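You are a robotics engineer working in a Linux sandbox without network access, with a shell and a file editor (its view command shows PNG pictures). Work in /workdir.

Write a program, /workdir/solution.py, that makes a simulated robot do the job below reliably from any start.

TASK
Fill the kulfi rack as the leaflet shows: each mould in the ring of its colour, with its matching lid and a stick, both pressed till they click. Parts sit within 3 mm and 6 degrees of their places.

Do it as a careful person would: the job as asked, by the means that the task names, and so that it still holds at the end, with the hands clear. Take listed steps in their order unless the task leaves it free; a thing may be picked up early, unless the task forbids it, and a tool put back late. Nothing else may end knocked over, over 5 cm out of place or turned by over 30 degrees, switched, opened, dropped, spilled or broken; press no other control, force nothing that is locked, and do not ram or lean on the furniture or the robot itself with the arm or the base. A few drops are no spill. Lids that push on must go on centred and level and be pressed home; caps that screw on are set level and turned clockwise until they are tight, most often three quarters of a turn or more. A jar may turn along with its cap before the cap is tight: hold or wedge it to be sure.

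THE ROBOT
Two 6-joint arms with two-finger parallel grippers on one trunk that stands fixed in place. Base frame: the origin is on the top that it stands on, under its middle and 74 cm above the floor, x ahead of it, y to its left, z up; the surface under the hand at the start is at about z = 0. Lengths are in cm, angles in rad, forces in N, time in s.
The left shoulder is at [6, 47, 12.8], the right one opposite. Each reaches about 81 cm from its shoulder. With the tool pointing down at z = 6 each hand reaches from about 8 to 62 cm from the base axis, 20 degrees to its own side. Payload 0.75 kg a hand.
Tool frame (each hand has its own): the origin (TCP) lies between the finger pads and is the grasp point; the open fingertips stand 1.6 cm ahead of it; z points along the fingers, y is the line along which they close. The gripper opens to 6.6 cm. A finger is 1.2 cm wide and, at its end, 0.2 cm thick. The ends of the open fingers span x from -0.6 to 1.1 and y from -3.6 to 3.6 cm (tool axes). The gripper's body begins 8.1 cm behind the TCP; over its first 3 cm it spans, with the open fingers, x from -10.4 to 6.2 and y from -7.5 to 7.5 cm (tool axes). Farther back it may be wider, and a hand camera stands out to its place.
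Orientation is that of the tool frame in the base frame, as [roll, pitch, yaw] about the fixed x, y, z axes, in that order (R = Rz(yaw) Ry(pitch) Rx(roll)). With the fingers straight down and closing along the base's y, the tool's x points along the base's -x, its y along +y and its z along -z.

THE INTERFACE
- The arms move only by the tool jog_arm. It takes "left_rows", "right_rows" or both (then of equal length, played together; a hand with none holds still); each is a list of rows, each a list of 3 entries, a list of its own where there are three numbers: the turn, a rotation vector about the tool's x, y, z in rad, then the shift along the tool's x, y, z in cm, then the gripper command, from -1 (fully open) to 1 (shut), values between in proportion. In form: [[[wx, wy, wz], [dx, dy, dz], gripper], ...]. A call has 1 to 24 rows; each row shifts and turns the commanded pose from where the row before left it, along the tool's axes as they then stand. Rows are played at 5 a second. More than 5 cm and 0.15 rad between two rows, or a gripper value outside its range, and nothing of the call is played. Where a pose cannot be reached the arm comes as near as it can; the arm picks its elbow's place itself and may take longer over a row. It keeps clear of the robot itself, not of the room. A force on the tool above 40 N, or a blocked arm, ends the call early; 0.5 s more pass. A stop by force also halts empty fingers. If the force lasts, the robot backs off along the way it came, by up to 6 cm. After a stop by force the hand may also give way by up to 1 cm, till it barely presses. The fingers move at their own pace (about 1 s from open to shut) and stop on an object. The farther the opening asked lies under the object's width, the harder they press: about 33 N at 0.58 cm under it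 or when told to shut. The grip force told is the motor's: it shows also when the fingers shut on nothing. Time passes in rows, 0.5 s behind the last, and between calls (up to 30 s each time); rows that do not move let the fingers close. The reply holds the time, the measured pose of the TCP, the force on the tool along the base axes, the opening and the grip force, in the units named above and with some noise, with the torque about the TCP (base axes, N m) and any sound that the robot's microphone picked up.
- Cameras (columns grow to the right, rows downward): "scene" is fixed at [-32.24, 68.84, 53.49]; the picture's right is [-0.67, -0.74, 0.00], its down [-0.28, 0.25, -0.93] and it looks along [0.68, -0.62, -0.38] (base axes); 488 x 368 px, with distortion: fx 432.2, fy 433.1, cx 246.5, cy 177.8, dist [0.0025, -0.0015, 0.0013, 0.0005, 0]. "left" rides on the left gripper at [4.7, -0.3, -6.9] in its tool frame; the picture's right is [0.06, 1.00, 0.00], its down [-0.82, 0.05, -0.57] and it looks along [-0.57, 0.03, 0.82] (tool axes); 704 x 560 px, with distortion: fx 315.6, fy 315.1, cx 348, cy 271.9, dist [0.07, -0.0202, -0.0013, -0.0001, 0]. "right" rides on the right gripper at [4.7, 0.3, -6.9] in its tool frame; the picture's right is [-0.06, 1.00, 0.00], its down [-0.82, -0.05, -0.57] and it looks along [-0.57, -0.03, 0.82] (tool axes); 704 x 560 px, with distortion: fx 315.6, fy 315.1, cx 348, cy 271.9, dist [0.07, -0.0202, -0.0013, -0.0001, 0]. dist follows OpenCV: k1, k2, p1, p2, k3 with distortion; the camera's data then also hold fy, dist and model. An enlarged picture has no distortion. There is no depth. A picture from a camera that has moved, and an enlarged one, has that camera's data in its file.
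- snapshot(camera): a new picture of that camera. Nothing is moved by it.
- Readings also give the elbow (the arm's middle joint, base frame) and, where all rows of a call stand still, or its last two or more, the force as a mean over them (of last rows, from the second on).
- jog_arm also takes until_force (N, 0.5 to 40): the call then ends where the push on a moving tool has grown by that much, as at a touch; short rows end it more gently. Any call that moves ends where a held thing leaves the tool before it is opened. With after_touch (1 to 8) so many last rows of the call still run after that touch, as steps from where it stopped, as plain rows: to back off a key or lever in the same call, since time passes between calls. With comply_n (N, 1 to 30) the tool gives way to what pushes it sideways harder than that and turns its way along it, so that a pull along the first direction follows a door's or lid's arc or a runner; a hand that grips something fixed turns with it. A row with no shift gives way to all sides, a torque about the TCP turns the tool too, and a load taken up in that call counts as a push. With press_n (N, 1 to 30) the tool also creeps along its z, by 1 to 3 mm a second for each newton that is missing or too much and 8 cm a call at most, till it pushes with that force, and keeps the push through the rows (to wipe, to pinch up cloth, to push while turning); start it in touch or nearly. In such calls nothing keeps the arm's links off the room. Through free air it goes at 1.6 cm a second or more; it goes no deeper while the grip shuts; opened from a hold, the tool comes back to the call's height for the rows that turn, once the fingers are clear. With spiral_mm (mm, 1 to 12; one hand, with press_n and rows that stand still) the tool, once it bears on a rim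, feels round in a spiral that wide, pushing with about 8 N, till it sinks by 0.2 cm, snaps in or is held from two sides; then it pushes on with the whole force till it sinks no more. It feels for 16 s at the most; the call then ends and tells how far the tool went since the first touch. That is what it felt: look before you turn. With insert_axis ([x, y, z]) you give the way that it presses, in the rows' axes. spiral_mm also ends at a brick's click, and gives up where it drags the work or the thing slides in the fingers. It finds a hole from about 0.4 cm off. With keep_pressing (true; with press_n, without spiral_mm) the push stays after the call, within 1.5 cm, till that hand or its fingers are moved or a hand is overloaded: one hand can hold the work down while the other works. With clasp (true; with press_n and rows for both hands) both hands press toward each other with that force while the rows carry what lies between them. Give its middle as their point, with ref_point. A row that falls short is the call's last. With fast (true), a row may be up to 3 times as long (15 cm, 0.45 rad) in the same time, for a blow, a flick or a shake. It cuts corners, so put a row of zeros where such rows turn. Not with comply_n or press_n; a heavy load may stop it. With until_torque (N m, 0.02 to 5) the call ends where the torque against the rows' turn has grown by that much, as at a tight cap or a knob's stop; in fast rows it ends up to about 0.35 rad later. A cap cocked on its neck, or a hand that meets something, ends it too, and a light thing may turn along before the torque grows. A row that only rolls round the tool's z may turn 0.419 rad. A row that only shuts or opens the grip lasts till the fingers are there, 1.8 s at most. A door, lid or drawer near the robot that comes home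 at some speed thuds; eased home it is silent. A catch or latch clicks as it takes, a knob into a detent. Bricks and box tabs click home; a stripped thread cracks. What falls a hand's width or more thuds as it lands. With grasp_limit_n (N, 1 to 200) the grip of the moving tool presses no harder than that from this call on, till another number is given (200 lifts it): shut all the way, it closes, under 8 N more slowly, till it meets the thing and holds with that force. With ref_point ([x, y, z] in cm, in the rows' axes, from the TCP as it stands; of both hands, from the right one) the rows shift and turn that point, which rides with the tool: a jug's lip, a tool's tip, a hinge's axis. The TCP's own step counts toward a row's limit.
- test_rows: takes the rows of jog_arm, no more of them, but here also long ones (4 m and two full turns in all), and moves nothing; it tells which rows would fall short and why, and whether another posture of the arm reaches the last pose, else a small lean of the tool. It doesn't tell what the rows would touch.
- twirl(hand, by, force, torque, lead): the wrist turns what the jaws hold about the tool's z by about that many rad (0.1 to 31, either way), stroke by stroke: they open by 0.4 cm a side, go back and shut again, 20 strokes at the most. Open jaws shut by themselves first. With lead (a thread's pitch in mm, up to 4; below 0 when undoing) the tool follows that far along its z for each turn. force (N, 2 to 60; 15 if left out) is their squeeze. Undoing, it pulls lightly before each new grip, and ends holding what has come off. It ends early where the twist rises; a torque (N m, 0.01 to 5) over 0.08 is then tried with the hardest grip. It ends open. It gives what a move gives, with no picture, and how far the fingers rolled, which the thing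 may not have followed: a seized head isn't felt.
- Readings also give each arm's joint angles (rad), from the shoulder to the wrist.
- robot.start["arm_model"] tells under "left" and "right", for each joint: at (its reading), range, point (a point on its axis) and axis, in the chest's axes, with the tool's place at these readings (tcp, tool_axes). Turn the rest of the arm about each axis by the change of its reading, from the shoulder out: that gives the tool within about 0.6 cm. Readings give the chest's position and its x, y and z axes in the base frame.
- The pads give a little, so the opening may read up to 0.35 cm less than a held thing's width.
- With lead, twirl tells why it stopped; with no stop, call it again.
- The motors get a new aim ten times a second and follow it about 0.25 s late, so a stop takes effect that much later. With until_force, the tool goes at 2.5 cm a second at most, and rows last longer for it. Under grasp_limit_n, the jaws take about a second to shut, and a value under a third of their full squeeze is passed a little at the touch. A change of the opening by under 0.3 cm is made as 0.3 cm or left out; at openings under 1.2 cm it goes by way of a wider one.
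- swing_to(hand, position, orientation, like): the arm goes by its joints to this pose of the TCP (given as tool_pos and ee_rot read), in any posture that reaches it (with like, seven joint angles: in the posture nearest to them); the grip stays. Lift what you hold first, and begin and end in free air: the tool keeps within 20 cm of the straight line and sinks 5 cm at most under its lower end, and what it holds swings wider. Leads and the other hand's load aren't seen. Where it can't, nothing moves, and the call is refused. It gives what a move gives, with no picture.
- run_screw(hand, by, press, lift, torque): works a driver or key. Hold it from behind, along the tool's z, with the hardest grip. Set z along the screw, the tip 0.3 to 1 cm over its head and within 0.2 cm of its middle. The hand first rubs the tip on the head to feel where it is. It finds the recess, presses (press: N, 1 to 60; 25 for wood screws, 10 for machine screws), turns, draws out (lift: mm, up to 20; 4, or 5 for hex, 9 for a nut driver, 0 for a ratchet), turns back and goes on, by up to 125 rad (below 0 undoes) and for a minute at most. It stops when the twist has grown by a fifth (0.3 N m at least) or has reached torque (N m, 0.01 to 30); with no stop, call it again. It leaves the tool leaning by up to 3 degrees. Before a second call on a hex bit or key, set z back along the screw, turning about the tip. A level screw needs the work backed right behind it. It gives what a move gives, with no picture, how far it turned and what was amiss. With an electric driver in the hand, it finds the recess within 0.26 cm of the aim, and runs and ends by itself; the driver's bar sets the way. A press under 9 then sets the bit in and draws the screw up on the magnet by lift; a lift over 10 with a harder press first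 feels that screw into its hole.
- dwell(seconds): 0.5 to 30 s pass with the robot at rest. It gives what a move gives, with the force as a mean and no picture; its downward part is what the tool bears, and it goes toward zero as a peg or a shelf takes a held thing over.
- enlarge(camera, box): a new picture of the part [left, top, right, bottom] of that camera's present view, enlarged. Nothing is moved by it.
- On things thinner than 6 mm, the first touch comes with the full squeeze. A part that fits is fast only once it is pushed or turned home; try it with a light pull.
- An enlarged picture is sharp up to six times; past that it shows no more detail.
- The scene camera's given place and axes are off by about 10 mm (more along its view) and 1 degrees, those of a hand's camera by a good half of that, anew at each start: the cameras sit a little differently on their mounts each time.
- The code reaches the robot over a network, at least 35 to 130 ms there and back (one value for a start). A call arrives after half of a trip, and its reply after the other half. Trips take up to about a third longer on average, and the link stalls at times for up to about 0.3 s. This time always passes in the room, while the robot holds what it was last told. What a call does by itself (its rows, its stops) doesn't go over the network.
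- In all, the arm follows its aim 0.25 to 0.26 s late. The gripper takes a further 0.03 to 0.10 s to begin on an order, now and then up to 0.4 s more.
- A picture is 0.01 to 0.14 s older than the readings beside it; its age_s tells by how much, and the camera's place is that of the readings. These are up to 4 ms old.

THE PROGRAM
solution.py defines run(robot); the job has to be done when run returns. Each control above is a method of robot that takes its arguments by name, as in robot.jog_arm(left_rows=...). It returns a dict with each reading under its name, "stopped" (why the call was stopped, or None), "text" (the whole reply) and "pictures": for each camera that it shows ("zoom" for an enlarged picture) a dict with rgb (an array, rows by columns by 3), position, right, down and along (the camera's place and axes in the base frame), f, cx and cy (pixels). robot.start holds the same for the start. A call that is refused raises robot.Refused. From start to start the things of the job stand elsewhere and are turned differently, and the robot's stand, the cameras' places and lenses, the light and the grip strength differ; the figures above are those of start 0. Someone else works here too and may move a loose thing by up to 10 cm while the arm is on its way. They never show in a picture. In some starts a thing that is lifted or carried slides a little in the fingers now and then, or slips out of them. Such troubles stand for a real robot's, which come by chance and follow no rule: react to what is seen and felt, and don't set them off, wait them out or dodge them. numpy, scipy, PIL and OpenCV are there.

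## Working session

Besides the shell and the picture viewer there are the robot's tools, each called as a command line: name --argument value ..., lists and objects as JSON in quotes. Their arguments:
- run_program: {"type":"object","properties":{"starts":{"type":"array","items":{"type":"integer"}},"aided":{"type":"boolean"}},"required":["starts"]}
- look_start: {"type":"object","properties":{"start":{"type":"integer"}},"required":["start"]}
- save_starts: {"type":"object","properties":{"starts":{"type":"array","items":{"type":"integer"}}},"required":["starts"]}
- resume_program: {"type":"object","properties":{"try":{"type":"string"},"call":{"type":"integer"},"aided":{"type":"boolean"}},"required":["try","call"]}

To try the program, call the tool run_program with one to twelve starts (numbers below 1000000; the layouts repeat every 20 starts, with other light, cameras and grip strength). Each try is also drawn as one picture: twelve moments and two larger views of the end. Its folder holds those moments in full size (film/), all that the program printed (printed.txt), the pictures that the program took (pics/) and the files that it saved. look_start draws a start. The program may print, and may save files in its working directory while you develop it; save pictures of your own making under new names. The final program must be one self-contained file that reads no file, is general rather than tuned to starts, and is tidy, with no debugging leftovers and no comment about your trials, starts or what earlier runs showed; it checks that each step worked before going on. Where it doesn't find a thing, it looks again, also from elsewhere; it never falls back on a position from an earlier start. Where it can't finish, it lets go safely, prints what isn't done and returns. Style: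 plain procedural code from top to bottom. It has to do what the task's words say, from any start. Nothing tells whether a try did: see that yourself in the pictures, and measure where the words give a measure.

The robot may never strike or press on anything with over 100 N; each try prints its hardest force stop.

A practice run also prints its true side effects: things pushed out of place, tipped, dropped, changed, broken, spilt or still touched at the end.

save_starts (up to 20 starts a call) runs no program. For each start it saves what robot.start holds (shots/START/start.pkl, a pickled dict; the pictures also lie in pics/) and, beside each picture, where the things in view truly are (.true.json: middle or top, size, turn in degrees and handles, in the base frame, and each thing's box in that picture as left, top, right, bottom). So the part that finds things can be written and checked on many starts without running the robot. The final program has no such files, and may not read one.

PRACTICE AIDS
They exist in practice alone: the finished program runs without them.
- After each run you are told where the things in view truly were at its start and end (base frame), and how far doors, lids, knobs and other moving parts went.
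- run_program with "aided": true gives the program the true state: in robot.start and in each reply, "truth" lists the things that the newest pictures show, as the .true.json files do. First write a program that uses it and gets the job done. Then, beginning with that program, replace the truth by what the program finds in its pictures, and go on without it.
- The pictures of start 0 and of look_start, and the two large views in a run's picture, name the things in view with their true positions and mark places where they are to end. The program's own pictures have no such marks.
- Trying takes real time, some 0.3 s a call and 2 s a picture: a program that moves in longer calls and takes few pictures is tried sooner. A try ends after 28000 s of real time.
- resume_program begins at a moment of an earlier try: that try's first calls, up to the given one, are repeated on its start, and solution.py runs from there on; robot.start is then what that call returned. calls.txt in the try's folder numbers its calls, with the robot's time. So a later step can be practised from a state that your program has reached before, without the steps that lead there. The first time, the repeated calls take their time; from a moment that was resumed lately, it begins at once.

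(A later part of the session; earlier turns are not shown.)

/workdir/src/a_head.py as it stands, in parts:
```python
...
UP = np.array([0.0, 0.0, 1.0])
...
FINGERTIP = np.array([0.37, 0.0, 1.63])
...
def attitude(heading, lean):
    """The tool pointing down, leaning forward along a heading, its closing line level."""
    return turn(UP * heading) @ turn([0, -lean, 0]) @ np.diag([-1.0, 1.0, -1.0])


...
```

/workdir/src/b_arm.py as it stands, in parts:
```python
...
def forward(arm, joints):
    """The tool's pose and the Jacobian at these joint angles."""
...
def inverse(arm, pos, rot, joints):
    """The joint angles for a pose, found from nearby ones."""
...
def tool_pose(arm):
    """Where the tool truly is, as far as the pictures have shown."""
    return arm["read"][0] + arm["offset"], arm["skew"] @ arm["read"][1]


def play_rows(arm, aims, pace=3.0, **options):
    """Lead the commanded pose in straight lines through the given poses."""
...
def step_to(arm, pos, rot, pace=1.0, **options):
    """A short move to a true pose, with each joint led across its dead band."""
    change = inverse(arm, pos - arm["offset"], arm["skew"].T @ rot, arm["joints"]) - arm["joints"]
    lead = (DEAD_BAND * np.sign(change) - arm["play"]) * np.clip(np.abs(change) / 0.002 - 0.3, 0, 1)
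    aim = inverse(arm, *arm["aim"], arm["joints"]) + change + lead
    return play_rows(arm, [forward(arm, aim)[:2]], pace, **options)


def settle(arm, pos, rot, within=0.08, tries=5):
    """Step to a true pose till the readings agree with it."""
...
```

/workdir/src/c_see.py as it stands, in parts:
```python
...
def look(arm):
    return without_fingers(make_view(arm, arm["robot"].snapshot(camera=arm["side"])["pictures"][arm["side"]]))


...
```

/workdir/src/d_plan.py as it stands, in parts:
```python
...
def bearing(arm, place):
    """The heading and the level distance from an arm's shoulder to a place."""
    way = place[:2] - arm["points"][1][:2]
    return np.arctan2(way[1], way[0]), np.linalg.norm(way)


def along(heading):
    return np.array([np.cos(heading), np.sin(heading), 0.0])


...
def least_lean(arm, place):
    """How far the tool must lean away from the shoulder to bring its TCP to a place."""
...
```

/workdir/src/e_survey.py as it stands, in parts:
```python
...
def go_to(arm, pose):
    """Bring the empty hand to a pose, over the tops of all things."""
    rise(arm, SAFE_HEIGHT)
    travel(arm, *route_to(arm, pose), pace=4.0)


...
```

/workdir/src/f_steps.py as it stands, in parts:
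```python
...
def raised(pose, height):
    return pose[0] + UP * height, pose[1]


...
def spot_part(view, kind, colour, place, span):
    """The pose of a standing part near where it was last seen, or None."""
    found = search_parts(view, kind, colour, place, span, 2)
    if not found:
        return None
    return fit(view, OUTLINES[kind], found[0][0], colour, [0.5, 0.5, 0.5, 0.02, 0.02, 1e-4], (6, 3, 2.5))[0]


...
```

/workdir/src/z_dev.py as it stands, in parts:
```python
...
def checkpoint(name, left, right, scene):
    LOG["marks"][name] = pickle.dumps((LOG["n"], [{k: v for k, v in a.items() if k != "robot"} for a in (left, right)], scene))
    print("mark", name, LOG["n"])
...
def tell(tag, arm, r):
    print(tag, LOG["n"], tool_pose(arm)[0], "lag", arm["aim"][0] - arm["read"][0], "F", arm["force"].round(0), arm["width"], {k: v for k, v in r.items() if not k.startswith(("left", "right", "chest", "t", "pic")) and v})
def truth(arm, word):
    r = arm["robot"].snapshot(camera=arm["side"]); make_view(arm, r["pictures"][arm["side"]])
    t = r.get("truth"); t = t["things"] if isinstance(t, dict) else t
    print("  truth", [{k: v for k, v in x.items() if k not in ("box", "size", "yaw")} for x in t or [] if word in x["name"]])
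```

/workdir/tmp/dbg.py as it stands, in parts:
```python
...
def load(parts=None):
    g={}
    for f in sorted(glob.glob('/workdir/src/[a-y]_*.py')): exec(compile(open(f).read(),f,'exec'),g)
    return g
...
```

```bash
cd /workdir && cat src/f_steps.py src/z_dev.py tmp/build.py
```

```text
# ---------------------------------------------------------------- taking and placing

def raised(pose, height):
    return pose[0] + UP * height, pose[1]


def held_pose(tool, hold):
    """A held part's pose, from the tool's pose and the part's pose in the tool's axes."""
    return tool[0] + tool[1] @ hold[0], tool[1] @ hold[1]


def hold_of(tool, part):
    return tool[1].T @ (part[0] - tool[0]), tool[1].T @ part[1]


def spot_part(view, kind, colour, place, span):
    """The pose of a standing part near where it was last seen, or None."""
    found = search_parts(view, kind, colour, place, span, 2)
    if not found:
        return None
    return fit(view, OUTLINES[kind], found[0][0], colour, [0.5, 0.5, 0.5, 0.02, 0.02, 1e-4], (6, 3, 2.5))[0]


def spot_held(view, kind, colour, hold):
    """The held part's pose in the tool's axes, sought round the last one, or None."""
    pos, rot = held_pose(view["tool"], hold)
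    best = (None, 0.4)
    for shift, tilt in [(0, 0), (-0.4, 0), (0.4, 0), (0, 0.15), (0, -0.15), (-0.9, 0)]:
        guess = (pos + UP * shift, turn(view["tool"][1][:, 1] * tilt) @ rot)
        best = max(best, fit(view, OUTLINES[kind], guess, colour, [0.5, 0.5, 0.5, 0.1, 0.1, 0.1], (24, 12, 6, 3, 2.5)), key=lambda item: item[1])
        if best[1] > 0.65:
            break
    return best[0] and hold_of(view["tool"], best[0])


def take(arm, scene, kind, key, target):
    """Grip a waiting part and lift it; returns its pose in the tool's axes and the tool's lean, or None."""
    part, colour, place = PARTS[kind], "white" if kind == "stick" else key, scene[kind][key]
    plan = plan_grasp(arm, scene, kind, place, target)
    if plan is None:
        raise RuntimeError(f"there is no room to take the {colour} {kind}")
    rot, lean = plan
    arm["opening"] = part["open"]
    go_to(arm, grasp_pose(kind, np.array([*place[:2], max(part["carry"], 19)]), rot))
    step_to(arm, *raised(grasp_pose(kind, place, rot), 4.0), pace=2.5)
    for height, span in ((1.5, 2.0), (0.0, 1.0), (0.0, 1.0)):
        seen = spot_part(look(arm), kind, colour, place, span)
        if seen is None:
            return None
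        place = seen[0]
        settle(arm, *raised(grasp_pose(kind, place, rot), height), within=0.15 if height else 0.1)
    hold = hold_of(tool_pose(arm), seen)
    set_fingers(arm, 0.0)
    if abs(arm["width"] - part["width"]) < 0.45:
        lift = part["carry"] - place[2]
        step_to(arm, *raised(tool_pose(arm), min(lift, 5.5)), pace=1.5)
        travel(arm, raised(grasp_pose(kind, place, rot), lift))
        hold = spot_held(look(arm), kind, colour, hold)
        if hold:
            return hold, lean
    set_fingers(arm, part["open"])
    return None


def bring(arm, hold, goal, height, within=0.08):
    """Move the held part onto the axis of a goal pose, at a height over it."""
    pos, rot = tool_pose(arm)
    axis = (rot @ hold[1])[:, 2]
    rot = levelling(goal[1][:, 2]).T @ levelling(axis) @ rot
    return settle(arm, goal[0] + goal[1][:, 2] * height - rot @ hold[0], rot, within)


def seated_bodies(scene):
    return [body_points((ring_place(scene, colour, SEAT), EYE), MOULD, 16) for colour in scene["seated"]]


def spot_rack(view, scene, *bodies):
    """The rack's pose near where it was last seen, or None."""
    view = without(view, *seated_bodies(scene), *bodies)
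    pose, support = fit(view, rack_contours, scene["rack"], None, [0.7, 0.7, 0.5, 0.02, 0.02, 0.04], (20, 12, 6, 3, 2.5), 0.0)
    return pose if support > 0.2 else None


def place_mould(arm, scene, colour):
    taken = take(arm, scene, "mould", colour, ring_place(scene, colour))
    if taken is None:
        return False
    hold, lean = taken
    travel(arm, *carry_route(arm, "mould", ring_place(scene, colour), lean))
    for height in (6.5, 3.0, 0.8):
        view = look(arm)
        hold = spot_held(view, "mould" if height > 4 else "seated", colour, hold)
        rack = spot_rack(view, scene, body_points(held_pose(view["tool"], hold), MOULD))
        if rack is not None:
            scene["rack"] = rack
        goal = (ring_place(scene, colour, SEAT), scene["rack"][1])
        bring(arm, hold, goal, height, 0.12)
    step_to(arm, *raised(tool_pose(arm), -0.6))
    step_to(arm, *raised(tool_pose(arm), -0.4))
    look(arm)
    set_fingers(arm, 5.4)
    step_to(arm, *raised(tool_pose(arm), 4))
    view = look(arm)
    seen = spot_part(view, "seated", colour, goal[0], 1.0)
    scene["seated"].append(colour)
    rack = spot_rack(view, scene)
    print(colour, None if seen is None or rack is None else (seen[0] - rack[0]) @ rack[1] - [*RINGS[colour], 0])
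    scene["mould"][colour] = goal[0]
    return True


def farthest_first(arm, scene, colours):
    return sorted(colours, key=lambda colour: -bearing(arm, ring_place(scene, colour))[1])


def run(robot):
    left, right = make_arm(robot, "left"), make_arm(robot, "right")
    scene = {"mould": {}, "lid": {}, "stick": {}, "seated": []}
    park(left)
    scene["rack"] = calibrate(right)
    survey(right, scene, "lid", HUES)
    survey(right, scene, "stick", range(5))
    scene["block"] = list(scene["stick"].values())
    park(right)
    scene["rack"] = calibrate(left)
    survey(left, scene, "mould", HUES)
    checkpoint("surveyed", left, right, scene)
    for group in MOULD_STEPS:
        for colour in farthest_first(left, scene, group):
            place_mould(left, scene, colour)
    park(left)
    checkpoint("moulds", left, right, scene)

# ---- dev hooks
import pickle, traceback, time, base64, sys
np.set_printoptions(linewidth=200, suppress=True, precision=2)
LOG = {"calls": [], "views": {}, "fits": [], "marks": {}, "n": 0}
class Proxy:
    def __init__(s, robot): s.r = robot; s.start = robot.start; s.Refused = robot.Refused
    def __getattr__(s, name):
        def call(**k):
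            reply = getattr(s.r, name)(**k); LOG["n"] += 1
            f = sys._getframe(1); where = []
            while f and len(where) < 7: where.append(f"{f.f_code.co_name}:{f.f_lineno}"); f = f.f_back
            LOG["calls"].append((LOG["n"], name, k, {a: b for a, b in reply.items() if a != "pictures"}, where))
            if reply.get("stopped"): print("STOP", LOG["n"], reply["stopped"], where[1:5])
            return reply
        return call
_make_view, _fit, _run = make_view, fit, run
def make_view(arm, picture):
    view = _make_view(arm, picture); view["id"] = LOG["n"]
    LOG["views"][LOG["n"]] = dict(side=arm["side"], pic={k: v for k, v in picture.items() if k != "rgb"}, width=arm["width"], read=view["read"], mount_given=arm["mount_given"])
    return view
def fit(view, contours_of, pose, colour, spread, reaches=(12, 6, 3, 2.5), contrast_weight=2.0):
    out = _fit(view, contours_of, pose, colour, spread, reaches, contrast_weight)
    LOG["fits"].append(dict(id=view["id"], what=contours_of.__name__, start=pose, colour=colour, spread=spread, reaches=reaches, pose=out[0], support=out[1],
                            tool=view["tool"], camera=view["camera"], hidden=cv2.imencode(".png", view["hidden"])[1].tobytes(), by=sys._getframe(1).f_code.co_name))
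    return out
def checkpoint(name, left, right, scene):
    LOG["marks"][name] = pickle.dumps((LOG["n"], [{k: v for k, v in a.items() if k != "robot"} for a in (left, right)], scene))
    print("mark", name, LOG["n"])
def run(robot):
    robot = Proxy(robot); t0 = time.process_time()
    try:
        if "STATE" in globals():
            LOG["n"], (left, right), scene = pickle.loads(base64.b64decode(STATE))
            left["robot"] = right["robot"] = robot
            resume(left, right, scene)
        else:
            _run(robot)
    except Exception:
        print(traceback.format_exc()[-900:])
    print("cpu", round(time.process_time() - t0), "calls", LOG["n"])
    pickle.dump(LOG, open("log.pkl", "wb"))
def zoom(arm, point, half=110):
    v = look(arm); u = np.clip(project(v, point), [half, half * .8], [704 - half, 560 - half * .8])
    z = arm["robot"].enlarge(camera=arm["side"], box=[int(u[0] - half), int(u[1] - half * .8), int(u[0] + half), int(u[1] + half * .8)])
    return make_view(arm, z["pictures"]["zoom"])
def tell(tag, arm, r):
    print(tag, LOG["n"], tool_pose(arm)[0], "lag", arm["aim"][0] - arm["read"][0], "F", arm["force"].round(0), arm["width"], {k: v for k, v in r.items() if not k.startswith(("left", "right", "chest", "t", "pic")) and v})
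def truth(arm, word):
    r = arm["robot"].snapshot(camera=arm["side"]); make_view(arm, r["pictures"][arm["side"]])
    t = r.get("truth"); t = t["things"] if isinstance(t, dict) else t
    print("  truth", [{k: v for k, v in x.items() if k not in ("box", "size", "yaw")} for x in t or [] if word in x["name"]])
import sys,glob,pickle,base64
# build.py [dev|final] [run mark resume_file]
mode=sys.argv[1]
s='\n'.join(open(f).read().rstrip('\n')+'\n' for f in sorted(glob.glob('/workdir/src/[a-y]_*.py')))
if mode=='dev':
    s+=open('/workdir/src/z_dev.py').read()
    if len(sys.argv)>2:
        m=pickle.load(open(f'/workdir/runs/{sys.argv[2]}/log.pkl','rb'))['marks'][sys.argv[3]]
        print('resume at call',pickle.loads(m)[0])
        s+=f'\nSTATE={base64.b64encode(m)!r}\n'+open(sys.argv[4]).read()
else:
    s=''.join(l for l in s.splitlines(True) if 'checkpoint(' not in l)
compile(s,'solution.py','exec'); open('/workdir/solution.py','w').write(s)
```

```bash
cd /workdir && for f in tmp/r2.py tmp/r3.py tmp/r4.py tmp/s.py tmp/c.py tmp/dbg.py tmp/shape.py tmp/t5.py tmp/t3.py tmp/t7.py; do echo "#### $f"; cat $f; done; ls runs/012_start1 runs/012_start1/pics | head -50
```

```text
#### tmp/r2.py
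def resume(left, right, scene):
    colour = "green"; target = scene["mould"][colour]
    hold, lean = take(right, scene, "lid", colour, target)
    print("hold", hold[0], lean)
    travel(right, *carry_route(right, "lid", target, lean))
    h = bearing(left, target)[0]
    go_to(left, (target - along(h) * 11 + UP * 10, attitude(h, 0.9)))
    travel(left, (target - along(h) * 9 + UP * 4.5, attitude(h, 1.0)))
    goal = (target, EYE)
    for height in (4.5, 1.5, 0.5):
        view = look(right)
        hold = spot_held(view, "lid", colour, hold) or hold
        seen = spot_part(without(view, body_points(held_pose(view["tool"], hold), LID)), "seated", colour, goal[0], 1.5)
        print("hold", hold[0], "seen", None if seen is None else seen[0])
        goal = seen or goal
        bring(right, hold, goal, height)
        zoom(left, goal[0] + UP * height, 90)
    look(right)
    checkpoint("lid0", left, right, scene)
    start = tool_pose(right)
    for k in range(1, 13):
        pos, rot = right["aim"]
        r = play_rows(right, [(pos - UP * 0.35, rot)]); tell("down", right, r)
        if k % 3 == 0: zoom(left, goal[0], 90)
    look(right)
#### tmp/r3.py
STIFFNESS = np.array([60, 265, 227, 12, 25, 10]) * 100.0
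def resume(left, right, scene):
    colour = "green"; target = scene["mould"][colour]
    for k in range(8):
        pos, rot = right["aim"]
        r = play_rows(right, [(pos - UP * 0.35, rot)])
    tell("down", right, r)
    step_to(right, *raised(tool_pose(right), 0.05)); tell("ease", right, r)
    r = set_fingers(right, 6.2); tell("open", right, r)
    step_to(right, *raised(tool_pose(right), 2.5))
    zoom(left, target, 90); look(right)
    checkpoint("lid1", left, right, scene)
    park(right)
    h = bearing(left, target)[0]; lean = least_lean(left, target + UP * 7); rot = attitude(h, lean); print("lean", lean)
    left["opening"] = 2.8
    go_to(left, (target + UP * 8 - along(h) * 3, rot))
    place = target - UP * 0.6
    for height in (3, 0.6):
        seen = spot_part(look(left), "lid", colour, place, 1.5); print("seen", seen and seen[0])
        place = seen[0] if seen else place
        settle(left, place + UP * (1.35 + height) - rot @ FINGERTIP, rot)
    look(left)
    for k in range(6):
        pos, rot = left["aim"]; z = left["read"][0][2]
        r = play_rows(left, [(pos - UP * 0.25, rot)]); tell("touch", left, r)
        if k > 1 and z - left["read"][0][2] < 0.08: break
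    lag = inverse(left, *left["aim"], left["joints"]) - left["joints"]
    for push in range(4, 33, 4):
        J = forward(left, left["joints"])[2]
        r = play_rows(left, [forward(left, left["joints"] + lag - J[2] * push / STIFFNESS)[:2]]); tell(f"push {push}", left, r)
        if r["stopped"]: break
    look(left)
    play_rows(left, [forward(left, left["joints"] + lag)[:2]])
    step_to(left, *raised(tool_pose(left), 3))
    seen = spot_part(look(left), "lid", colour, place, 1.5); print("seen", seen and seen[0])
    park(left)
    checkpoint("lid2", left, right, scene)
#### tmp/r4.py
def resume(left, right, scene):
    colour = "green"; target = scene["mould"][colour]
    h = bearing(left, target)[0]; lean = least_lean(left, target + UP * 7); rot = attitude(h, lean)
    left["opening"] = 6.4
    go_to(left, (target + UP * 8 - along(h) * 3, rot))
    place = target - UP * 0.8
    def pull():
        nonlocal place
        set_fingers(left, 6.4)
        for height in (3, 0.0):
            seen = spot_part(look(left), "lid", colour, place, 1.5)
            place = seen[0] if seen else place
            settle(left, *raised(grasp_pose("lid", place, rot), height))
        truth(left, "green")
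        set_fingers(left, 0)
        r = step_to(left, *raised(tool_pose(left), 0.7)); tell("pull", left, r)
        truth(left, "green")
        r = step_to(left, *raised(tool_pose(left), -0.6)); tell("back", left, r)
    pull()
    for n in (10, 20, 30):
        r = play_rows(left, [left["aim"]] * 10, press_n=n); tell(f"press {n}", left, r); print([l for l in r["text"].splitlines() if not l.startswith(("left", "right", "chest"))])
        left["aim"] = left["read"]
        truth(left, "green")
    r = step_to(left, *raised(tool_pose(left), 0.7)); tell("pull", left, r)
    truth(left, "green")
#### tmp/s.py
import sys; sys.path.insert(0,'/workdir/tmp')
from dbg import *
S=load(); L=getlog(sys.argv[1]); a,b=int(sys.argv[2]),int(sys.argv[3]); ids=[i for i in L['views'] if a<=i<=b]
cols=int(sys.argv[4]) if len(sys.argv)>4 else 4
show(S,L,ids,cols=cols,w=1800//cols if cols>2 else 704,verbose=len(sys.argv)<=5)
#### tmp/c.py
import sys; sys.path.insert(0,'/workdir/tmp')
from dbg import *
L=getlog(sys.argv[1]); a,b=int(sys.argv[2]),int(sys.argv[3])
for n,name,k,r,w in L['calls']:
    if a<=n<=b:
        h='left' if 'left_rows' in k else 'right' if 'right_rows' in k else (sys.argv[4] if len(sys.argv)>4 else 'left')
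        if name=='snapshot': print(n,'snap',k['camera']); continue
        extra={x:y for x,y in r.items() if not x.startswith(('left','right','chest','text','t','stopped')) }
        print(n,name[:3],h[0],r['t'],np.array(r[h+'_tool_pos']),np.array(r[h+'_force']).round(0),r[h+'_gripper_width'],r['stopped'] or '',extra or '',[x.split(':')[0] for x in w[1:4]])
#### tmp/dbg.py
import pickle,sys,glob,os,time,json
import numpy as np,cv2
from PIL import Image
np.set_printoptions(linewidth=200,suppress=True,precision=2)
def load(parts=None):
    g={}
    for f in sorted(glob.glob('/workdir/src/[a-y]_*.py')): exec(compile(open(f).read(),f,'exec'),g)
    return g
class Rb: pass
def rb(st): r=Rb(); r.start=st; return r
def img(view): return (view['light']**(1/2.2)*255).astype(np.uint8).copy()
def draw(S,im,view,contours,col=(255,0,0)):
    for P,n,c in contours:
        if not len(P): continue
        U=S['project'](view,P); d,ok=S['find_edges'](view,c,U,n,2.5,2.0)
        for u,k,dd in zip(U,ok,d): cv2.circle(im,(int(round(u[0])),int(round(u[1]))),1,(0,255,255) if k and abs(dd)<.8 else col,-1)
    return im
from v import sheet
def getlog(run): 
    d=glob.glob(f'/workdir/runs/{run}*')[0]; L=pickle.load(open(d+'/log.pkl','rb')); L['dir']=d; fs=sorted([f for f in glob.glob(d+'/pics/*.png') if not os.path.basename(f).startswith('000')],key=lambda f:int(os.path.basename(f).split('_')[0])); L['files']=dict(zip(list(L['views'])[::-1],fs[::-1])); L['views']={k:v for k,v in L['views'].items() if v}; return L
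def getview(S,L,f):
    i=f['id'] if isinstance(f,dict) else f; v=L['views'][i]
    pic=dict(v['pic']); pic['rgb']=np.array(Image.open(L['files'][i]).convert('RGB'))
    arm=dict(mount_given=v['mount_given'],mount=v['mount_given'],width=v['width'],offset=np.zeros(3),skew=np.eye(3))
    view=S['make_view'](arm,pic)
    if isinstance(f,dict): view.update(tool=f['tool'],camera=f['camera'],hidden=cv2.imdecode(np.frombuffer(f['hidden'],np.uint8),0))
    return view
def show(S,L,ids,path='/workdir/tmp/a.png',cols=4,w=450,verbose=True,minsup=0.25):
    ims=[]
    for i in ids:
        fs=[f for f in L['fits'] if f['id']==i]; im=img(getview(S,L,i))
        for f in fs:
            if verbose: print(i,f['by'],f['what'][:5],f['colour'],f['pose'][0],np.degrees(f['pose'][1][:2,2]),round(f['support'],2))
            if f['support']<minsup: continue
            v=getview(S,L,f)
            for P,n,c in S[f['what']](v,f['pose'],f['colour']):
                if len(P): k=S['visible'](v,S['project'](v,P)); draw(S,im,v,[(P[k],n[k],c)])
        ims.append(im)
    sheet(ims,path,cols=cols,w=w,labels=list(ids))
#### tmp/shape.py
import sys; sys.path.insert(0,'/workdir/tmp')
from dbg import *
from scipy.optimize import least_squares
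def segdist(U,N,E,closed=False):
    # signed distance of edge points to nearest model point along its normal
    j=np.linalg.norm(E[:,None]-U[None],axis=2).argmin(1); return ((E-U[j])*N[j]).sum(1)
def shape_fit(S,items,setter,y0,prior,rounds=(6,4,3,2.5),spread=[.5,.5,.5,.05,.05,1e-4]):
    """items: [view, contours name, pose, colour]"""
    y=np.array(y0,float); prior=np.array(prior,float)
    for reach in rounds:
        setter(y); E=[]
        for it in items:
            v,fn,pose,c=it; it[2],sup=S['fit'](v,S[fn],pose,c,spread,(reach,reach),2.0); es=[]
            for P,n,cc in S[fn](v,it[2],c):
                if len(P)==0: es.append(np.zeros((0,2))); continue
                U=S['project'](v,P); d,ok=S['find_edges'](v,cc,U,n,reach,2.0); ok&=S['visible'](v,U); es.append((U+d[:,None]*n)[ok])
            E.append(es); it[4:]=[]; print(round(sup,2),end=' ')
        def res(i,x):
            v,fn,pose,c=items[i]; cs=S[fn](v,(pose[0]+x[:3],S['turn']([x[3],x[4],0])@pose[1]),c)
            return np.concatenate([segdist(S['project'](v,P),n,e) if len(P) else np.zeros(len(e)) for (P,n,_),e in zip(cs,E[i])])
        n=len(y); X=np.zeros((len(items),5))
        for inner in range(3):
            setter(y); r0=[res(i,X[i]) for i in range(len(items))]; N=n+5*len(items)
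            J=[np.zeros((len(r),N)) for r in r0]
            for k in range(n):
                yy=y.copy(); yy[k]+=0.01; setter(yy)
                for i in range(len(items)): J[i][:,k]=np.clip((res(i,X[i])-r0[i])/0.01,-150,150)
            setter(y)
            for i in range(len(items)):
                for k in range(5):
                    h=0.01 if k<3 else 0.002; x=X[i].copy(); x[k]+=h; J[i][:,n+5*i+k]=(res(i,x)-r0[i])/h
            J=np.vstack(J); r=np.concatenate(r0); w=1/(1+(r/max(.5,reach/5))**2)**2
            P=np.r_[1/prior**2,np.tile(1/np.array(spread[:5])**2,len(items))]; st=np.r_[y-y0,X.ravel()]
            d=-np.linalg.solve(J.T@(J*w[:,None])+np.diag(P),J.T@(w*r)+P*st); y+=d[:n]; X+=d[n:].reshape(-1,5)
        for it,x in zip(items,X): it[2]=(it[2][0]+x[:3],S['turn']([x[3],x[4],0])@it[2][1])
        print('\n',np.round(y,3).tolist(),'med',round(np.median(abs(r)),3))
    setter(y); return y
def overlay(S,items,cols=3,w=600,crop=None):
    ims=[]
    for v,fn,pose,c in items:
        im=img(v)
        for P,n,cc in S[fn](v,pose,c):
            if len(P): k=S['visible'](v,S['project'](v,P)); draw(S,im,v,[(P[k],n[k],cc)]) if k.any() else None
        if crop:
            u=S['project'](v,pose[0]); x=int(np.clip(u[0]-176,0,352)); y=int(np.clip(u[1]-crop,0,280)); im=im[y:y+280,x:x+352]
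        ims.append(im)
    sheet(ims,'/workdir/tmp/a.png',cols=cols,w=w)
#### tmp/t5.py
from shape import *
S=load(); L=getlog('008')
items=[]
for i in (59,63,66,71,73,95,99,105,112):
    f=max([f for f in L['fits'] if f['id']==i and f['what']=='mould_contours'],key=lambda f:f['support']); items.append([getview(S,L,f),f['what'],f['pose'],f['colour']])
def setter(y):
    S['MOULD']=((-9.7,y[0]),(-9.3,y[1]),(-6,y[2]),(-3,y[3]),(y[8],2.25),(-0.1,2.25),(0,y[5])); S['BORE']=y[6]; S['FILLING']=y[7]
y=shape_fit(S,items,setter,[1.3,1.4,1.75,2.07,0,2.2,2.09,-.6,-1.1],[.1]*8+[.3],rounds=(8,6,4,3,2.5,2.5))
for it in items: print(it[2][0],np.degrees(it[2][1][:2,2]))
overlay(S,items,crop=200)
#### tmp/t3.py
import sys; sys.path.insert(0,'tmp')
from dbg import *
S=load(); globals().update(S)
def truth(n):
    T={}
    for c in ('scene','left','right'):
        for t in json.load(open(f'shots/{n}/pics/000_{c}.true.json'))['things']: T[t['name']+str(t['centre'])]=t
    sc={'mould':{},'lid':{},'stick':{}}
    for t in T.values():
        nm=t['name']; c=t['centre']
        if nm=='kulfi rack': sc['rack']=(np.array([c[0],c[1],5.6]),turn(UP*np.radians(t['yaw'])))
        elif nm.endswith('kulfi mould'): sc['mould'][nm.split()[0]]=np.array([c[0],c[1],10.1])
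        elif nm.endswith('lid'): sc['lid'][nm.split()[0]]=np.array([c[0],c[1],0.4])
        elif 'stick' in nm: sc['stick'][len(sc['stick'])]=np.array([c[0],c[1],4.8])
    sc['block']=list(sc['stick'].values())
    return sc
if __name__=='__main__':
  for n in range(20):
    st=pickle.load(open(f'shots/{n}/start.pkl','rb')); sc=truth(n)
    if 'rack' not in sc: print(n,'no rack'); continue
    L,R=make_arm(rb(st),'left'),make_arm(rb(st),'right'); out=[]; t0=time.time()
    if n==0: print(L['points'],L['zero'],L['range'],R['zero'])
    def do(arm,kind,key,col,z):
        place=sc[kind][key]; tg=ring_place(sc,col,z); p=plan_grasp(arm,sc,kind,place,tg)
        if p is None: out.append(f'{kind[0]}{col[0]}:NONE')
        else:
            rot,lean=p; hd=np.degrees(np.arctan2(-rot[0,1],rot[1,1])); room=clearance(grasp_pose(kind,place,rot),PARTS[kind]['open'],obstacles(sc,place))
            high=grasp_pose(kind,np.array([*place[:2],PARTS[kind]['carry']]),rot); rt=route_to(arm,high)
            cr=carry_route(arm,kind,tg,lean)
            q,m=follow(arm,arm['joints'],rt+cr+[cr[0]]); 
            if m>0: arm['joints']=q; arm['read']=cr[0]
            sc[kind][key]=tg
            r2=clearance(grasp_pose(kind,tg,cr[1][1]),PARTS[kind]['width']+.8,obstacles(sc,tg))
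            out.append(f'{kind[0]}{col[0]}:{np.degrees(lean):.0f}/{hd:.0f}/{room:.1f}/{r2:.1f}'+('*' if len(rt)>1 else '')+('!' if m<0 else ''))
        sc[kind][key]=tg
    far=lambda arm,cs: sorted(cs,key=lambda c:-bearing(arm,ring_place(sc,c))[1])
    for g in MOULD_STEPS:
        for c in far(L,g):
            if c in sc['mould']: do(L,'mould',c,c,10.0)
    out.append('\n  ')
    for c in far(R,RINGS):
        if c in sc['lid']: do(R,'lid',c,c,9.0)
    out.append('\n  ')
    for c,k in zip(far(R,RINGS),sorted(sc['stick'],key=lambda k:sc['stick'][k][0])): do(R,'stick',k,c,10.9)
    print(n,' '.join(out),round(time.time()-t0))
#### tmp/t7.py
import sys; sys.path.insert(0,'tmp')
from dbg import *
S=load(); globals().update(S); L=getlog(sys.argv[1])
L0=getlog(sys.argv[2]); n,(left,right),scene=pickle.loads(L0['marks'][sys.argv[3]]); A=dict(left=left,right=right)
np.set_printoptions(precision=1)
for n,name,k,r,w in L['calls']:
    if name=='jog_arm':
        h='left' if 'left_rows' in k else 'right'; arm=A[h]; pos,rot=arm['aim']
        for sp,sh,g in k[h+'_rows']: pos=pos+rot@sh; rot=rot@turn(sp)
        arm['aim']=(pos,rot); take_readings(arm,r); lag=inverse(arm,pos,rot,arm['joints'])-arm['joints']; J=forward(arm,arm['joints'])[2]
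        if n>=int(sys.argv[4]): print(n,h[0],'q',(arm['joints'][[1,2,4]]*1000).round(0),'lag',lag[[1,2,4]]*1000,'F',arm['force'],'T',np.array(r[h+'_torque'])*100,'tau',(-J.T@np.r_[arm['force'],np.array(r[h+'_torque'])*100]).round(0)[[1,2,4]],r[h+'_joint angles'][1::2])
runs/012_start1:
calls.txt
film
film.png
log.pkl
pics
printed.txt
solution.py

runs/012_start1/pics:
377_left.json
377_left.png
384_left.json
384_left.png
389_left.json
389_left.png
392_left.json
392_left.png
395_left.json
395_left.png
397_left.json
397_left.png
399_left.json
399_left.png
402_left.json
402_left.png
```

View /workdir/start0/pics/000_scene.png

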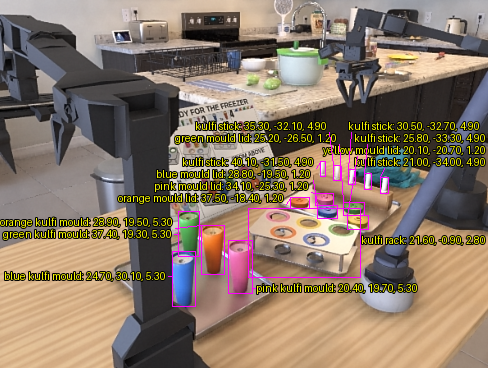

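```bash
cd /workdir && cat runs/012_start1/printed.txt | cut -c1-600; python3 tmp/c.py 012 330 400; python3 tmp/t7.py 012 011 lid2 330
```

```text
  truth [{'name': 'green kulfi mould', 'centre': [46.6, 7.8, 5.8], 'tilt': 0, 'foot_top_z': [0.9, 10.6]}, {'name': 'green mould lid', 'centre': [46.6, 7.8, 10.6], 'tilt': 0, 'foot_top_z': [9.8, 11.4]}]
pull 346 [46.64  7.53 12.55] lag [ 0.15 -0.01  0.37] F [-6.  6. -4.] 5.11 {}
  truth [{'name': 'green kulfi mould', 'centre': [46.6, 7.8, 5.8], 'tilt': 0, 'foot_top_z': [0.9, 10.6]}, {'name': 'green mould lid', 'centre': [46.6, 7.8, 11.4], 'tilt': 0, 'foot_top_z': [10.6, 12.3]}]
back 348 [46.61  7.56 11.8 ] lag [0.08 0.06 0.07] F [ 5. -5.  2.] 5.11 {}
press 10 349 [46.74  7.43 11.74] lag [-0.05  0.19  0.13] F [ 4. -3. 13.] 5.11 {}
['t: 328.6']
  truth [{'name': 'green kulfi mould', 'centre': [46.6, 7.7, 5.8], 'tilt': 1, 'foot_top_z': [0.9, 10.6]}, {'name': 'green mould lid', 'centre': [46.7, 7.6, 10.6], 'tilt': 0, 'foot_top_z': [9.8, 11.5]}]
press 20 351 [47.15  7.1  11.32] lag [-0.41  0.33  0.42] F [-6.  7. 20.] 5.0 {'heard': 'snap'}
['t: 331.2', 'heard: snap']
  truth [{'name': 'green kulfi mould', 'centre': [46.6, 7.7, 5.8], 'tilt': 4, 'foot_top_z': [0.8, 10.8]}, {'name': 'green mould lid', 'centre': [46.9, 7.5, 10.6], 'tilt': 4, 'foot_top_z': [9.6, 11.6]}]
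press 30 353 [48.04  6.41  7.45] lag [-0.89  0.69  3.87] F [-10.   9.  27.] 4.09 {}
['t: 333.9']
  truth [{'name': 'green kulfi mould', 'centre': [46.7, 7.8, 5.8], 'tilt': 4, 'foot_top_z': [0.8, 10.8]}, {'name': 'green mould lid', 'centre': [46.9, 7.6, 10.6], 'tilt': 4, 'foot_top_z': [9.6, 11.6]}]
pull 355 [48.05  6.41  7.45] lag [-0.01  0.    0.7 ] F [-18.  16.  19.] 4.09 {}
  truth [{'name': 'green kulfi mould', 'centre': [46.7, 7.8, 5.8], 'tilt': 4, 'foot_top_z': [0.8, 10.8]}, {'name': 'green mould lid', 'centre': [46.9, 7.6, 10.6], 'tilt': 4, 'foot_top_z': [9.6, 11.6]}]
cpu 0 calls 356
331 jog l 312.9 [44.17  9.9  18.67] [-8.  8. -4.] 6.41   ['travel', 'go_to', 'resume']
332 jog l 313.8 [44.16  9.92 18.7 ] [-8.  7. -4.] 6.41   ['set_fingers', 'pull', 'resume']
333 snap left
334 jog l 315.7 [46.67  7.05 14.1 ] [-9.  9. -3.] 6.41   ['step_to', 'settle', 'pull']
335 jog l 316.4 [46.66  7.   13.93] [ 3. -2. -1.] 6.41   ['step_to', 'settle', 'pull']
336 jog l 317.2 [46.52  7.37 14.44] [ 12. -11.   3.] 6.41   ['step_to', 'settle', 'pull']
337 jog l 317.9 [46.51  7.42 14.42] [ 7. -7. -1.] 6.41   ['step_to', 'settle', 'pull']
338 jog l 318.7 [46.6   7.62 14.84] [ 4. -5. -2.] 6.41   ['step_to', 'settle', 'pull']
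339 snap left
340 jog l 320.2 [46.68  7.59 11.73] [ 9. -9.  1.] 6.41   ['step_to', 'settle', 'pull']
341 jog l 321.0 [46.62  7.56 12.27] [-7.  6. -3.] 6.41   ['step_to', 'settle', 'pull']
342 jog l 321.9 [46.65  7.54 12.15] [ 3. -3.  3.] 6.41   ['step_to', 'settle', 'pull']
343 jog l 322.6 [46.69  7.5  11.84] [ 3. -2.  4.] 6.41   ['step_to', 'settle', 'pull']
344 snap left
345 jog l 324.1 [46.63  7.51 11.74] [ 2. -2.  2.] 5.11   ['set_fingers', 'pull', 'resume']
346 jog l 325.0 [46.64  7.53 12.52] [-6.  6. -4.] 5.11   ['step_to', 'pull', 'resume']
347 snap left
348 jog l 326.1 [46.61  7.56 11.77] [ 5. -5.  2.] 5.11   ['step_to', 'pull', 'resume']
349 jog l 328.6 [46.74  7.43 11.71] [ 4. -3. 13.] 5.11   ['resume', 'run', '<module>']
350 snap left
351 jog l 331.2 [47.15  7.1  11.29] [-6.  7. 20.] 5.0  {'heard': 'snap'} ['resume', 'run', '<module>']
352 snap left
353 jog l 333.9 [48.04  6.41  7.42] [-10.   9.  27.] 4.09   ['resume', 'run', '<module>']
354 snap left
355 jog l 334.7 [48.05  6.41  7.42] [-18.  16.  19.] 4.09   ['step_to', 'resume', 'run']
356 snap left
331 l q [ 498. 1008. 1447.] lag [  9.9 -16.3  12.4] F [-7.6  7.6 -4. ] T [-12. -19.  -2.] tau [-128. -303. -204.] [0.497, 1.009, 1.447]
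332 l q [ 498. 1007. 1449.] lag [  9.8 -15.   10. ] F [-8.   7.3 -4.3] T [-11. -22.  -1.] tau [-142. -312. -205.] [0.497, 1.007, 1.45]
334 l q [ 683.  841. 1442.] lag [  7.  -14.5   7.9] F [-9.4  9.3 -3.2] T [-18.  -9.   2.] tau [-146. -329. -252.] [0.684, 0.838, 1.443]
335 l q [ 688.  837. 1445.] lag [-18.9   5.9   3.1] F [ 2.8 -2.2 -1.3] T [-11. -22.   0.] tau [-55.  45.  88.] [0.686, 0.84, 1.443]
336 l q [ 668.  856. 1444.] lag [-24.6   6.8  -0.4] F [ 11.7 -11.3   2.8] T [18.  9.  0.] tau [113. 372. 311.] [0.665, 0.859, 1.442]
337 l q [ 663.  865. 1437.] lag [-25.9  -0.7   2.3] F [ 7.2 -6.6 -1.1] T [-14.   1.   3.] tau [-69. 152. 197.] [0.661, 0.866, 1.438]
338 l q [ 657.  862. 1443.] lag [-21.2 -13.9   6.3] F [ 4.5 -5.2 -2.2] T [16.  7.  4.] tau [-154.   34.  111.] [0.656, 0.864, 1.442]
340 l q [ 655.  969. 1331.] lag [-12.2  -7.    8.5] F [ 9.  -9.   0.9] T [19. 12. -2.] tau [ 43. 279. 231.] [0.654, 0.972, 1.33]
341 l q [ 653.  955. 1348.] lag [-0.7 -8.6  1.8] F [-6.9  5.7 -3.2] T [-18. -10.  -1.] tau [-166. -273. -167.] [0.653, 0.955, 1.349]
342 l q [ 653.  959. 1342.] lag [ 4.5  3.1 -1.8] F [ 2.8 -3.3  2.8] T [20. 15.  0.] tau [137. 160.  70.] [0.653, 0.958, 1.344]
343 l q [ 656.  965. 1332.] lag [ 7.3 -2.   6.3] F [ 2.6 -2.1  3.5] T [11. 21.  1.] tau [179. 166.  56.] [0.654, 0.969, 1.33]
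345 l q [ 656.  968. 1332.] lag [ 6.9 -4.3  6.3] F [ 2.2 -1.6  2.4] T [19. 16.  2.] tau [114. 113.  37.] [0.654, 0.969, 1.332]
346 l q [ 656.  941. 1361.] lag [-2.5 -7.   1.9] F [-5.8  6.  -3.6] T [-21. -13.  -4.] tau [-182. -268. -153.] [0.654, 0.942, 1.361]
348 l q [ 656.  967. 1335.] lag [ 1.3 -4.7  4.5] F [ 5.1 -5.1  2. ] T [17. 15.  3.] tau [ 98. 198. 126.] [0.654, 0.967, 1.337]
349 l q [ 652.  978. 1314.] lag [  5.2 -15.4  25.2] F [ 3.7 -2.9 12.6] T [24. 29.  5.] tau [683. 489. 103.] [0.651, 0.977, 1.316]
351 l q [ 656.  988. 1276.] lag [  1.2 -25.7  63.6] F [-5.7  7.  19.8] T [18. 11.  8.] tau [1101.  464. -109.] [0.654, 0.991, 1.274]
353 l q [ 722. 1000. 1193.] lag [-65.1 -37.4 146.7] F [-9.9  9.4 27.1] T [11. 31. -8.] tau [1480.  568. -174.] [0.719, 1.004, 1.19]
355 l q [ 725.  994. 1199.] lag [-67.7 -55.5 164.3] F [-17.8  16.5  19.3] T [-42. -38.  -1.] tau [1054.  134. -330.] [0.724, 0.997, 1.197]
```

```bash
cd /workdir && cat runs/011_start1/printed.txt | cut -c1-300;  python3 tmp/t7.py 011 010 lid0 284 | tail -30; cat shots/1/pics/000_scene.true.json | python3 -c "
import json,sys
d=json.load(sys.stdin)
for k,v in d.items():
    if k!='things': print(k,v)
for t in d['things']: print(t)"
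```

```text
down 292 [46.87  7.26 11.63] lag [-0.34 -0.1  -0.84] F [4. 4. 8.] 5.06 {}
ease 293 [46.89  7.27 11.63] lag [-0.34 -0.07 -0.63] F [-3. -4.  5.] 5.06 {}
open 294 [46.89  7.28 11.55] lag [-0.34 -0.08 -0.55] F [1. 0. 3.] 6.16 {}
mark lid1 298
lean 0.17453292519943295
seen [46.42  7.53  9.7 ]
seen [46.45  7.65  9.71]
touch 313 [46.59  7.46 13.31] lag [-0.03 -0.12  1.19] F [  9. -10.   1.] 2.81 {}
touch 314 [46.61  7.41 13.07] lag [-0.05 -0.07  1.18] F [ 12. -10.   2.] 2.81 {}
touch 315 [46.57  7.35 12.95] lag [-0.01 -0.01  1.05] F [ 12. -11.   3.] 2.81 {}
touch 316 [46.56  7.33 12.94] lag [-0.    0.01  0.81] F [ 12. -10.   3.] 2.81 {}
push 4 317 [46.53  7.32 12.93] lag [-0.15  0.17  0.11] F [ 7. -7.  4.] 2.81 {}
push 8 318 [46.31  7.51 12.93] lag [-0.15  0.14 -0.61] F [ 9. -8. 10.] 2.81 {}
push 12 319 [46.22  7.68 12.92] lag [-0.47  0.34 -1.29] F [11. -9. 12.] 2.81 {}
push 16 320 [45.94  7.98 12.86] lag [-0.48  0.38 -1.91] F [ 10. -10.  16.] 2.81 {}
push 20 321 [45.67  8.26 12.81] lag [-0.69  0.59 -2.56] F [  9. -10.  19.] 2.81 {}
push 24 322 [45.49  8.51 12.73] lag [-0.97  0.82 -3.14] F [ 13. -12.  22.] 2.84 {}
push 28 323 [45.46  8.56 12.74] lag [-1.31  1.19 -3.82] F [ 14. -13.  24.] 2.84 {}
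push 32 324 [45.31  8.78 12.66] lag [-1.4   1.25 -4.35] F [ 15. -15.  31.] 2.81 {}
seen [46.56  7.62  9.7 ]
mark lid2 330
cpu 0 calls 330
293 r q [770. 905. 763.] lag [ -3.2  23.2 -11.4] F [-2.6 -3.6  5.2] T [  6. -12.   0.] tau [361. 153.  12.] [0.771, 0.902, 0.764]
294 r q [772. 902. 765.] lag [ -5.4  25.4 -13.3] F [0.9 0.  2.6] T [ 6. -6. -5.] tau [186. 130.  51.] [0.771, 0.904, 0.764]
295 r q [771. 837. 845.] lag [-27.9  12.5 -15.5] F [-3.  -3.8 -3.9] T [21. -6. -1.] tau [-240. -226. -104.] [0.771, 0.836, 0.846]
299 r q [ 764.  686. 1035.] lag [-30.5  -1.5  -0.1] F [ 0.1  1.3 -4.5] T [ 8. -8.  2.] tau [-296. -164.  -27.] [0.764, 0.684, 1.035]
300 r q [-524. 1977. 1713.] lag [-19.7  14.8  14.9] F [4.6 1.1 2.4] T [ 16. -16.  -1.] tau [  7. 167. 113.] [-0.524, 1.976, 1.714]
301 l q [ -74. 2108.  148.] lag [-10.9  -9.2  -1.4] F [ 1.7  0.6 -4.1] T [-12.  -7. -13.] tau [-185. -148.  -43.] [-0.073, 2.107, 0.15]
302 l q [ 484. 1029. 1436.] lag [ 23.7 -37.5  23.6] F [-8.2  7.1 -2.4] T [-5. -9.  1.] tau [ -53. -265. -211.] [0.483, 1.03, 1.436]
304 l q [ 662.  826. 1477.] lag [ 19.7 -31.   14.8] F [-8.8  8.8 -3.4] T [-15. -13.   1.] tau [-137. -308. -237.] [0.66, 0.827, 1.477]
305 l q [ 664.  817. 1484.] lag [-2.6 -5.6 -2.1] F [0.5 0.4 0.2] T [12.  3. -3.] tau [ 1. -3. -8.] [0.661, 0.82, 1.482]
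306 l q [ 662.  829. 1467.] lag [-7.1 -1.3 -0.9] F [ 7.  -6.2  3.4] T [10. 16. -2.] tau [149. 257. 177.] [0.661, 0.829, 1.466]
307 l q [ 662.  829. 1469.] lag [-11.4   2.9   0.9] F [ 0.3  0.1 -1.8] T [-17. -11.  -4.] tau [-83. -38.  16.] [0.661, 0.829, 1.47]
308 l q [ 662.  830. 1469.] lag [-15.3   5.8   0.4] F [ 8.3 -8.1  2.5] T [ 0. 12. -3.] tau [101. 276. 228.] [0.661, 0.829, 1.47]
310 l q [ 653.  932. 1382.] lag [-18.9   1.   -2.2] F [ 11.2 -10.9   1.7] T [15. 17.  0.] tau [ 72. 348. 291.] [0.653, 0.932, 1.384]
311 l q [ 651.  928. 1380.] lag [-20.  -10.8   0.5] F [ 0.8 -0.1 -4. ] T [  3. -12.  -4.] tau [-220. -115.    4.] [0.649, 0.93, 1.379]
313 l q [ 649.  929. 1373.] lag [-18.9  -3.3  -1. ] F [ 9.  -9.7  0.6] T [24.  9.  1.] tau [  5. 259. 238.] [0.649, 0.929, 1.374]
314 l q [ 650.  936. 1363.] lag [-19.7  -1.9   0.4] F [ 11.5 -10.5   1.7] T [19. 13.  1.] tau [ 70. 347. 289.] [0.649, 0.937, 1.363]
315 l q [ 649.  942. 1356.] lag [-18.6   0.3  -0.9] F [ 12.3 -11.1   3. ] T [19. 13. -1.] tau [146. 413. 313.] [0.648, 0.942, 1.356]
316 l q [ 648.  944. 1354.] lag [-18.    7.   -7.3] F [ 11.5 -10.5   3.3] T [23. 13.  0.] tau [160. 401. 292.] [0.648, 0.946, 1.353]
317 l q [ 644.  952. 1345.] lag [-4.9  4.2  7.3] F [ 7.2 -7.1  3.7] T [-16.  -8.  -2.] tau [226. 348. 230.] [0.644, 0.953, 1.346]
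318 l q [ 633.  972. 1340.] lag [10.3 -0.2 10.7] F [ 9.4 -8.5  9.7] T [22. 13.  0.] tau [522. 565. 261.] [0.632, 0.972, 1.34]
319 l q [ 626.  983. 1337.] lag [14.1 13.5 14.2] F [10.9 -8.7 12.1] T [-1.  6. -2.] tau [676. 694. 315.] [0.627, 0.983, 1.339]
320 l q [ 613. 1008. 1332.] lag [29.4  6.2 22.9] F [ 9.9 -9.6 15.5] T [23.  4.  3.] tau [846. 795. 310.] [0.613, 1.009, 1.332]
321 l q [ 601. 1030. 1328.] lag [36.3 14.7 26.8] F [ 8.9 -9.5 19. ] T [17.  5. -2.] tau [1039.  901.  309.] [0.6, 1.028, 1.328]
322 l q [ 594. 1042. 1330.] lag [38.5 30.  25.9] F [ 12.8 -12.   22.4] T [15.  5. -1.] tau [1223. 1114.  409.] [0.593, 1.044, 1.33]
323 l q [ 590. 1050. 1324.] lag [44.6 40.9 36.9] F [ 14.2 -13.1  24. ] T [-19. -29.  -2.] tau [1358. 1256.  498.] [0.59, 1.051, 1.325]
324 l q [ 587. 1056. 1331.] lag [51.2 48.2 31.2] F [ 15.4 -15.2  30.6] T [-11.  -9.  -3.] tau [1696. 1505.  542.] [0.586, 1.056, 1.332]
326 l q [ 585. 1054. 1331.] lag [-15.8   9.1  -7.6] F [-1.2  0.6  1.1] T [10. 14.  0.] tau [ 43.  -8. -38.] [0.585, 1.052, 1.332]
327 l q [ 586.  985. 1419.] lag [-19.  -17.6  12.3] F [ 0.9 -1.  -4.3] T [-10. -19.   1.] tau [-217.  -95.   34.] [0.585, 0.986, 1.419]
329 l q [ 584.  820. 1583.] lag [ 27.9 -54.1  29.3] F [-6.6  6.8 -4.2] T [-13. -16.   1.] tau [-141. -257. -179.] [0.583, 0.82, 1.583]
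330 l q [-583. 2038. 1663.] lag [ 10.7 -17.2  22.2] F [ 2.6 -2.2  2.8] T [ -7. -20.   4.] tau [ 37. 157.  84.] [-0.583, 2.037, 1.663]
time_s 0.0
{'name': 'kulfi rack', 'centre': [38.3, 6.9, 2.8], 'size': [22.6, 13.6, 5.6], 'yaw': -17.0, 'tilt': 0, 'foot_top_z': [0.0, 5.6], 'box': [208, 205, 342, 261]}
{'name': 'pink kulfi mould', 'centre': [25.3, 30.7, 5.3], 'size': [4.5, 4.5, 9.7], 'yaw': -91.0, 'tilt': 0, 'foot_top_z': [0.4, 10.1], 'box': [173, 165, 183, 214]}
{'name': 'yellow kulfi mould', 'centre': [38.6, 40.9, 5.3], 'size': [4.5, 4.5, 9.7], 'yaw': -91.0, 'tilt': 0, 'foot_top_z': [0.4, 10.1], 'box': [208, 152, 227, 195]}
{'name': 'green kulfi mould', 'centre': [42.3, 30.3, 5.3], 'size': [4.5, 4.5, 9.7], 'yaw': -91.0, 'tilt': 0, 'foot_top_z': [0.4, 10.1], 'box': [237, 161, 258, 206]}
{'name': 'orange kulfi mould', 'centre': [33.8, 30.5, 5.3], 'size': [4.5, 4.5, 9.7], 'yaw': -91.0, 'tilt': 0, 'foot_top_z': [0.4, 10.1], 'box': [200, 163, 221, 210]}
{'name': 'blue kulfi mould', 'centre': [29.6, 41.1, 5.3], 'size': [4.5, 4.5, 9.7], 'yaw': -91.0, 'tilt': 0, 'foot_top_z': [0.4, 10.1], 'box': [175, 155, 190, 198]}
{'name': 'pink mould lid', 'centre': [38.8, -16.2, 1.2], 'size': [5.2, 5.2, 1.6], 'yaw': -94.0, 'tilt': 0, 'foot_top_z': [0.4, 2.0], 'box': [320, 286, 352, 295]}
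{'name': 'kulfi stick', 'centre': [24.3, -22.2, 4.9], 'size': [1.7, 1.7, 8.8], 'yaw': -94.0, 'tilt': 0, 'foot_top_z': [0.5, 9.3], 'box': [251, 276, 265, 314]}
{'name': 'yellow mould lid', 'centre': [25.9, -9.0, 1.2], 'size': [5.2, 5.2, 1.6], 'yaw': -94.0, 'tilt': 0, 'foot_top_z': [0.4, 2.0], 'box': [216, 278, 252, 303]}
{'name': 'kulfi stick', 'centre': [29.1, -22.5, 4.9], 'size': [1.7, 1.7, 8.8], 'yaw': -94.0, 'tilt': 0, 'foot_top_z': [0.5, 9.3], 'box': [289, 271, 303, 309]}
{'name': 'green mould lid', 'centre': [29.8, -15.6, 1.2], 'size': [5.2, 5.2, 1.6], 'yaw': -94.0, 'tilt': 0, 'foot_top_z': [0.4, 2.0], 'box': [264, 295, 292, 302]}
{'name': 'kulfi stick', 'centre': [33.9, -22.8, 4.9], 'size': [1.7, 1.7, 8.8], 'yaw': -94.0, 'tilt': 0, 'foot_top_z': [0.5, 9.3], 'box': [326, 267, 340, 304]}
{'name': 'orange mould lid', 'centre': [43.5, -10.0, 1.2], 'size': [5.2, 5.2, 1.6], 'yaw': -94.0, 'tilt': 0, 'foot_top_z': [0.4, 2.0], 'box': [328, 265, 362, 287]}
{'name': 'kulfi stick', 'centre': [38.6, -23.1, 4.9], 'size': [1.7, 1.7, 8.8], 'yaw': -94.0, 'tilt': 0, 'foot_top_z': [0.5, 9.3], 'box': [361, 262, 375, 299]}
{'name': 'blue mould lid', 'centre': [34.7, -9.5, 1.2], 'size': [5.2, 5.2, 1.6], 'yaw': -94.0, 'tilt': 0, 'foot_top_z': [0.4, 2.0], 'box': [274, 272, 309, 295]}
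{'name': 'kulfi stick', 'centre': [43.4, -23.4, 4.9], 'size': [1.7, 1.7, 8.8], 'yaw': -94.0, 'tilt': 0, 'foot_top_z': [0.5, 9.3], 'box': [394, 258, 410, 294]}
```

```bash
cd /workdir && cat > tmp/r5.py <<'EOF'
STIFFNESS = np.array([60, 240, 250, 12, 70, 10]) * 100.0
def press(arm):
    anchor, rot = arm["read"]
    lag = inverse(arm, *arm["aim"], arm["joints"]) - arm["joints"]
    aside = np.zeros(3)
    for push in range(4, 37, 4):
        joints = inverse(arm, np.array([*anchor[:2], arm["read"][0][2]]), rot, arm["joints"])
        aside += 0.8 * (anchor - arm["read"][0]) * [1, 1, 0]
        pos, facing = forward(arm, joints + lag - forward(arm, joints)[2][2] * push / STIFFNESS)[:2]
        r = play_rows(arm, [(pos + aside, facing)]); tell(f"push {push}", arm, r)
        truth(arm, "green")
        if r["stopped"] or r.get("heard"): break
    play_rows(arm, [forward(arm, joints + lag)[:2]])
def resume(left, right, scene):
    colour = "green"; target = scene["mould"][colour]
    h = bearing(left, target)[0]; lean = least_lean(left, target + UP * 7); rot = attitude(h, lean); print("lean", lean)
    left["opening"] = 2.8
    go_to(left, (target + UP * 8 - along(h) * 3, rot))
    place = target - UP * 0.8
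    for height in (3, 0.5):
        seen = spot_part(look(left), "lid", colour, place, 1.5); print("seen", seen and seen[0])
        place = seen[0] if seen else place
        settle(left, place + UP * (1.35 + height) - rot @ FINGERTIP, rot)
    for k in range(4):
        z = left["read"][0][2]
        r = step_to(left, np.array([*(place - rot @ FINGERTIP)[:2], tool_pose(left)[0][2] - 0.3]), rot); tell("touch", left, r)
        if z - left["read"][0][2] < 0.1: break
    press(left)
    step_to(left, *raised(tool_pose(left), 3))
    truth(left, "green")
    checkpoint("lid3", left, right, scene)
EOF
sed -i 's/^    print("  truth", .*/    print("  truth", [(x["name"].split()[-1], x["centre"], x["tilt"]) for x in t or [] if word in x["name"]])/' src/z_dev.py
python3 tmp/build.py dev 011_start1 lid2 tmp/r5.py
```

```text
resume at call 330
```

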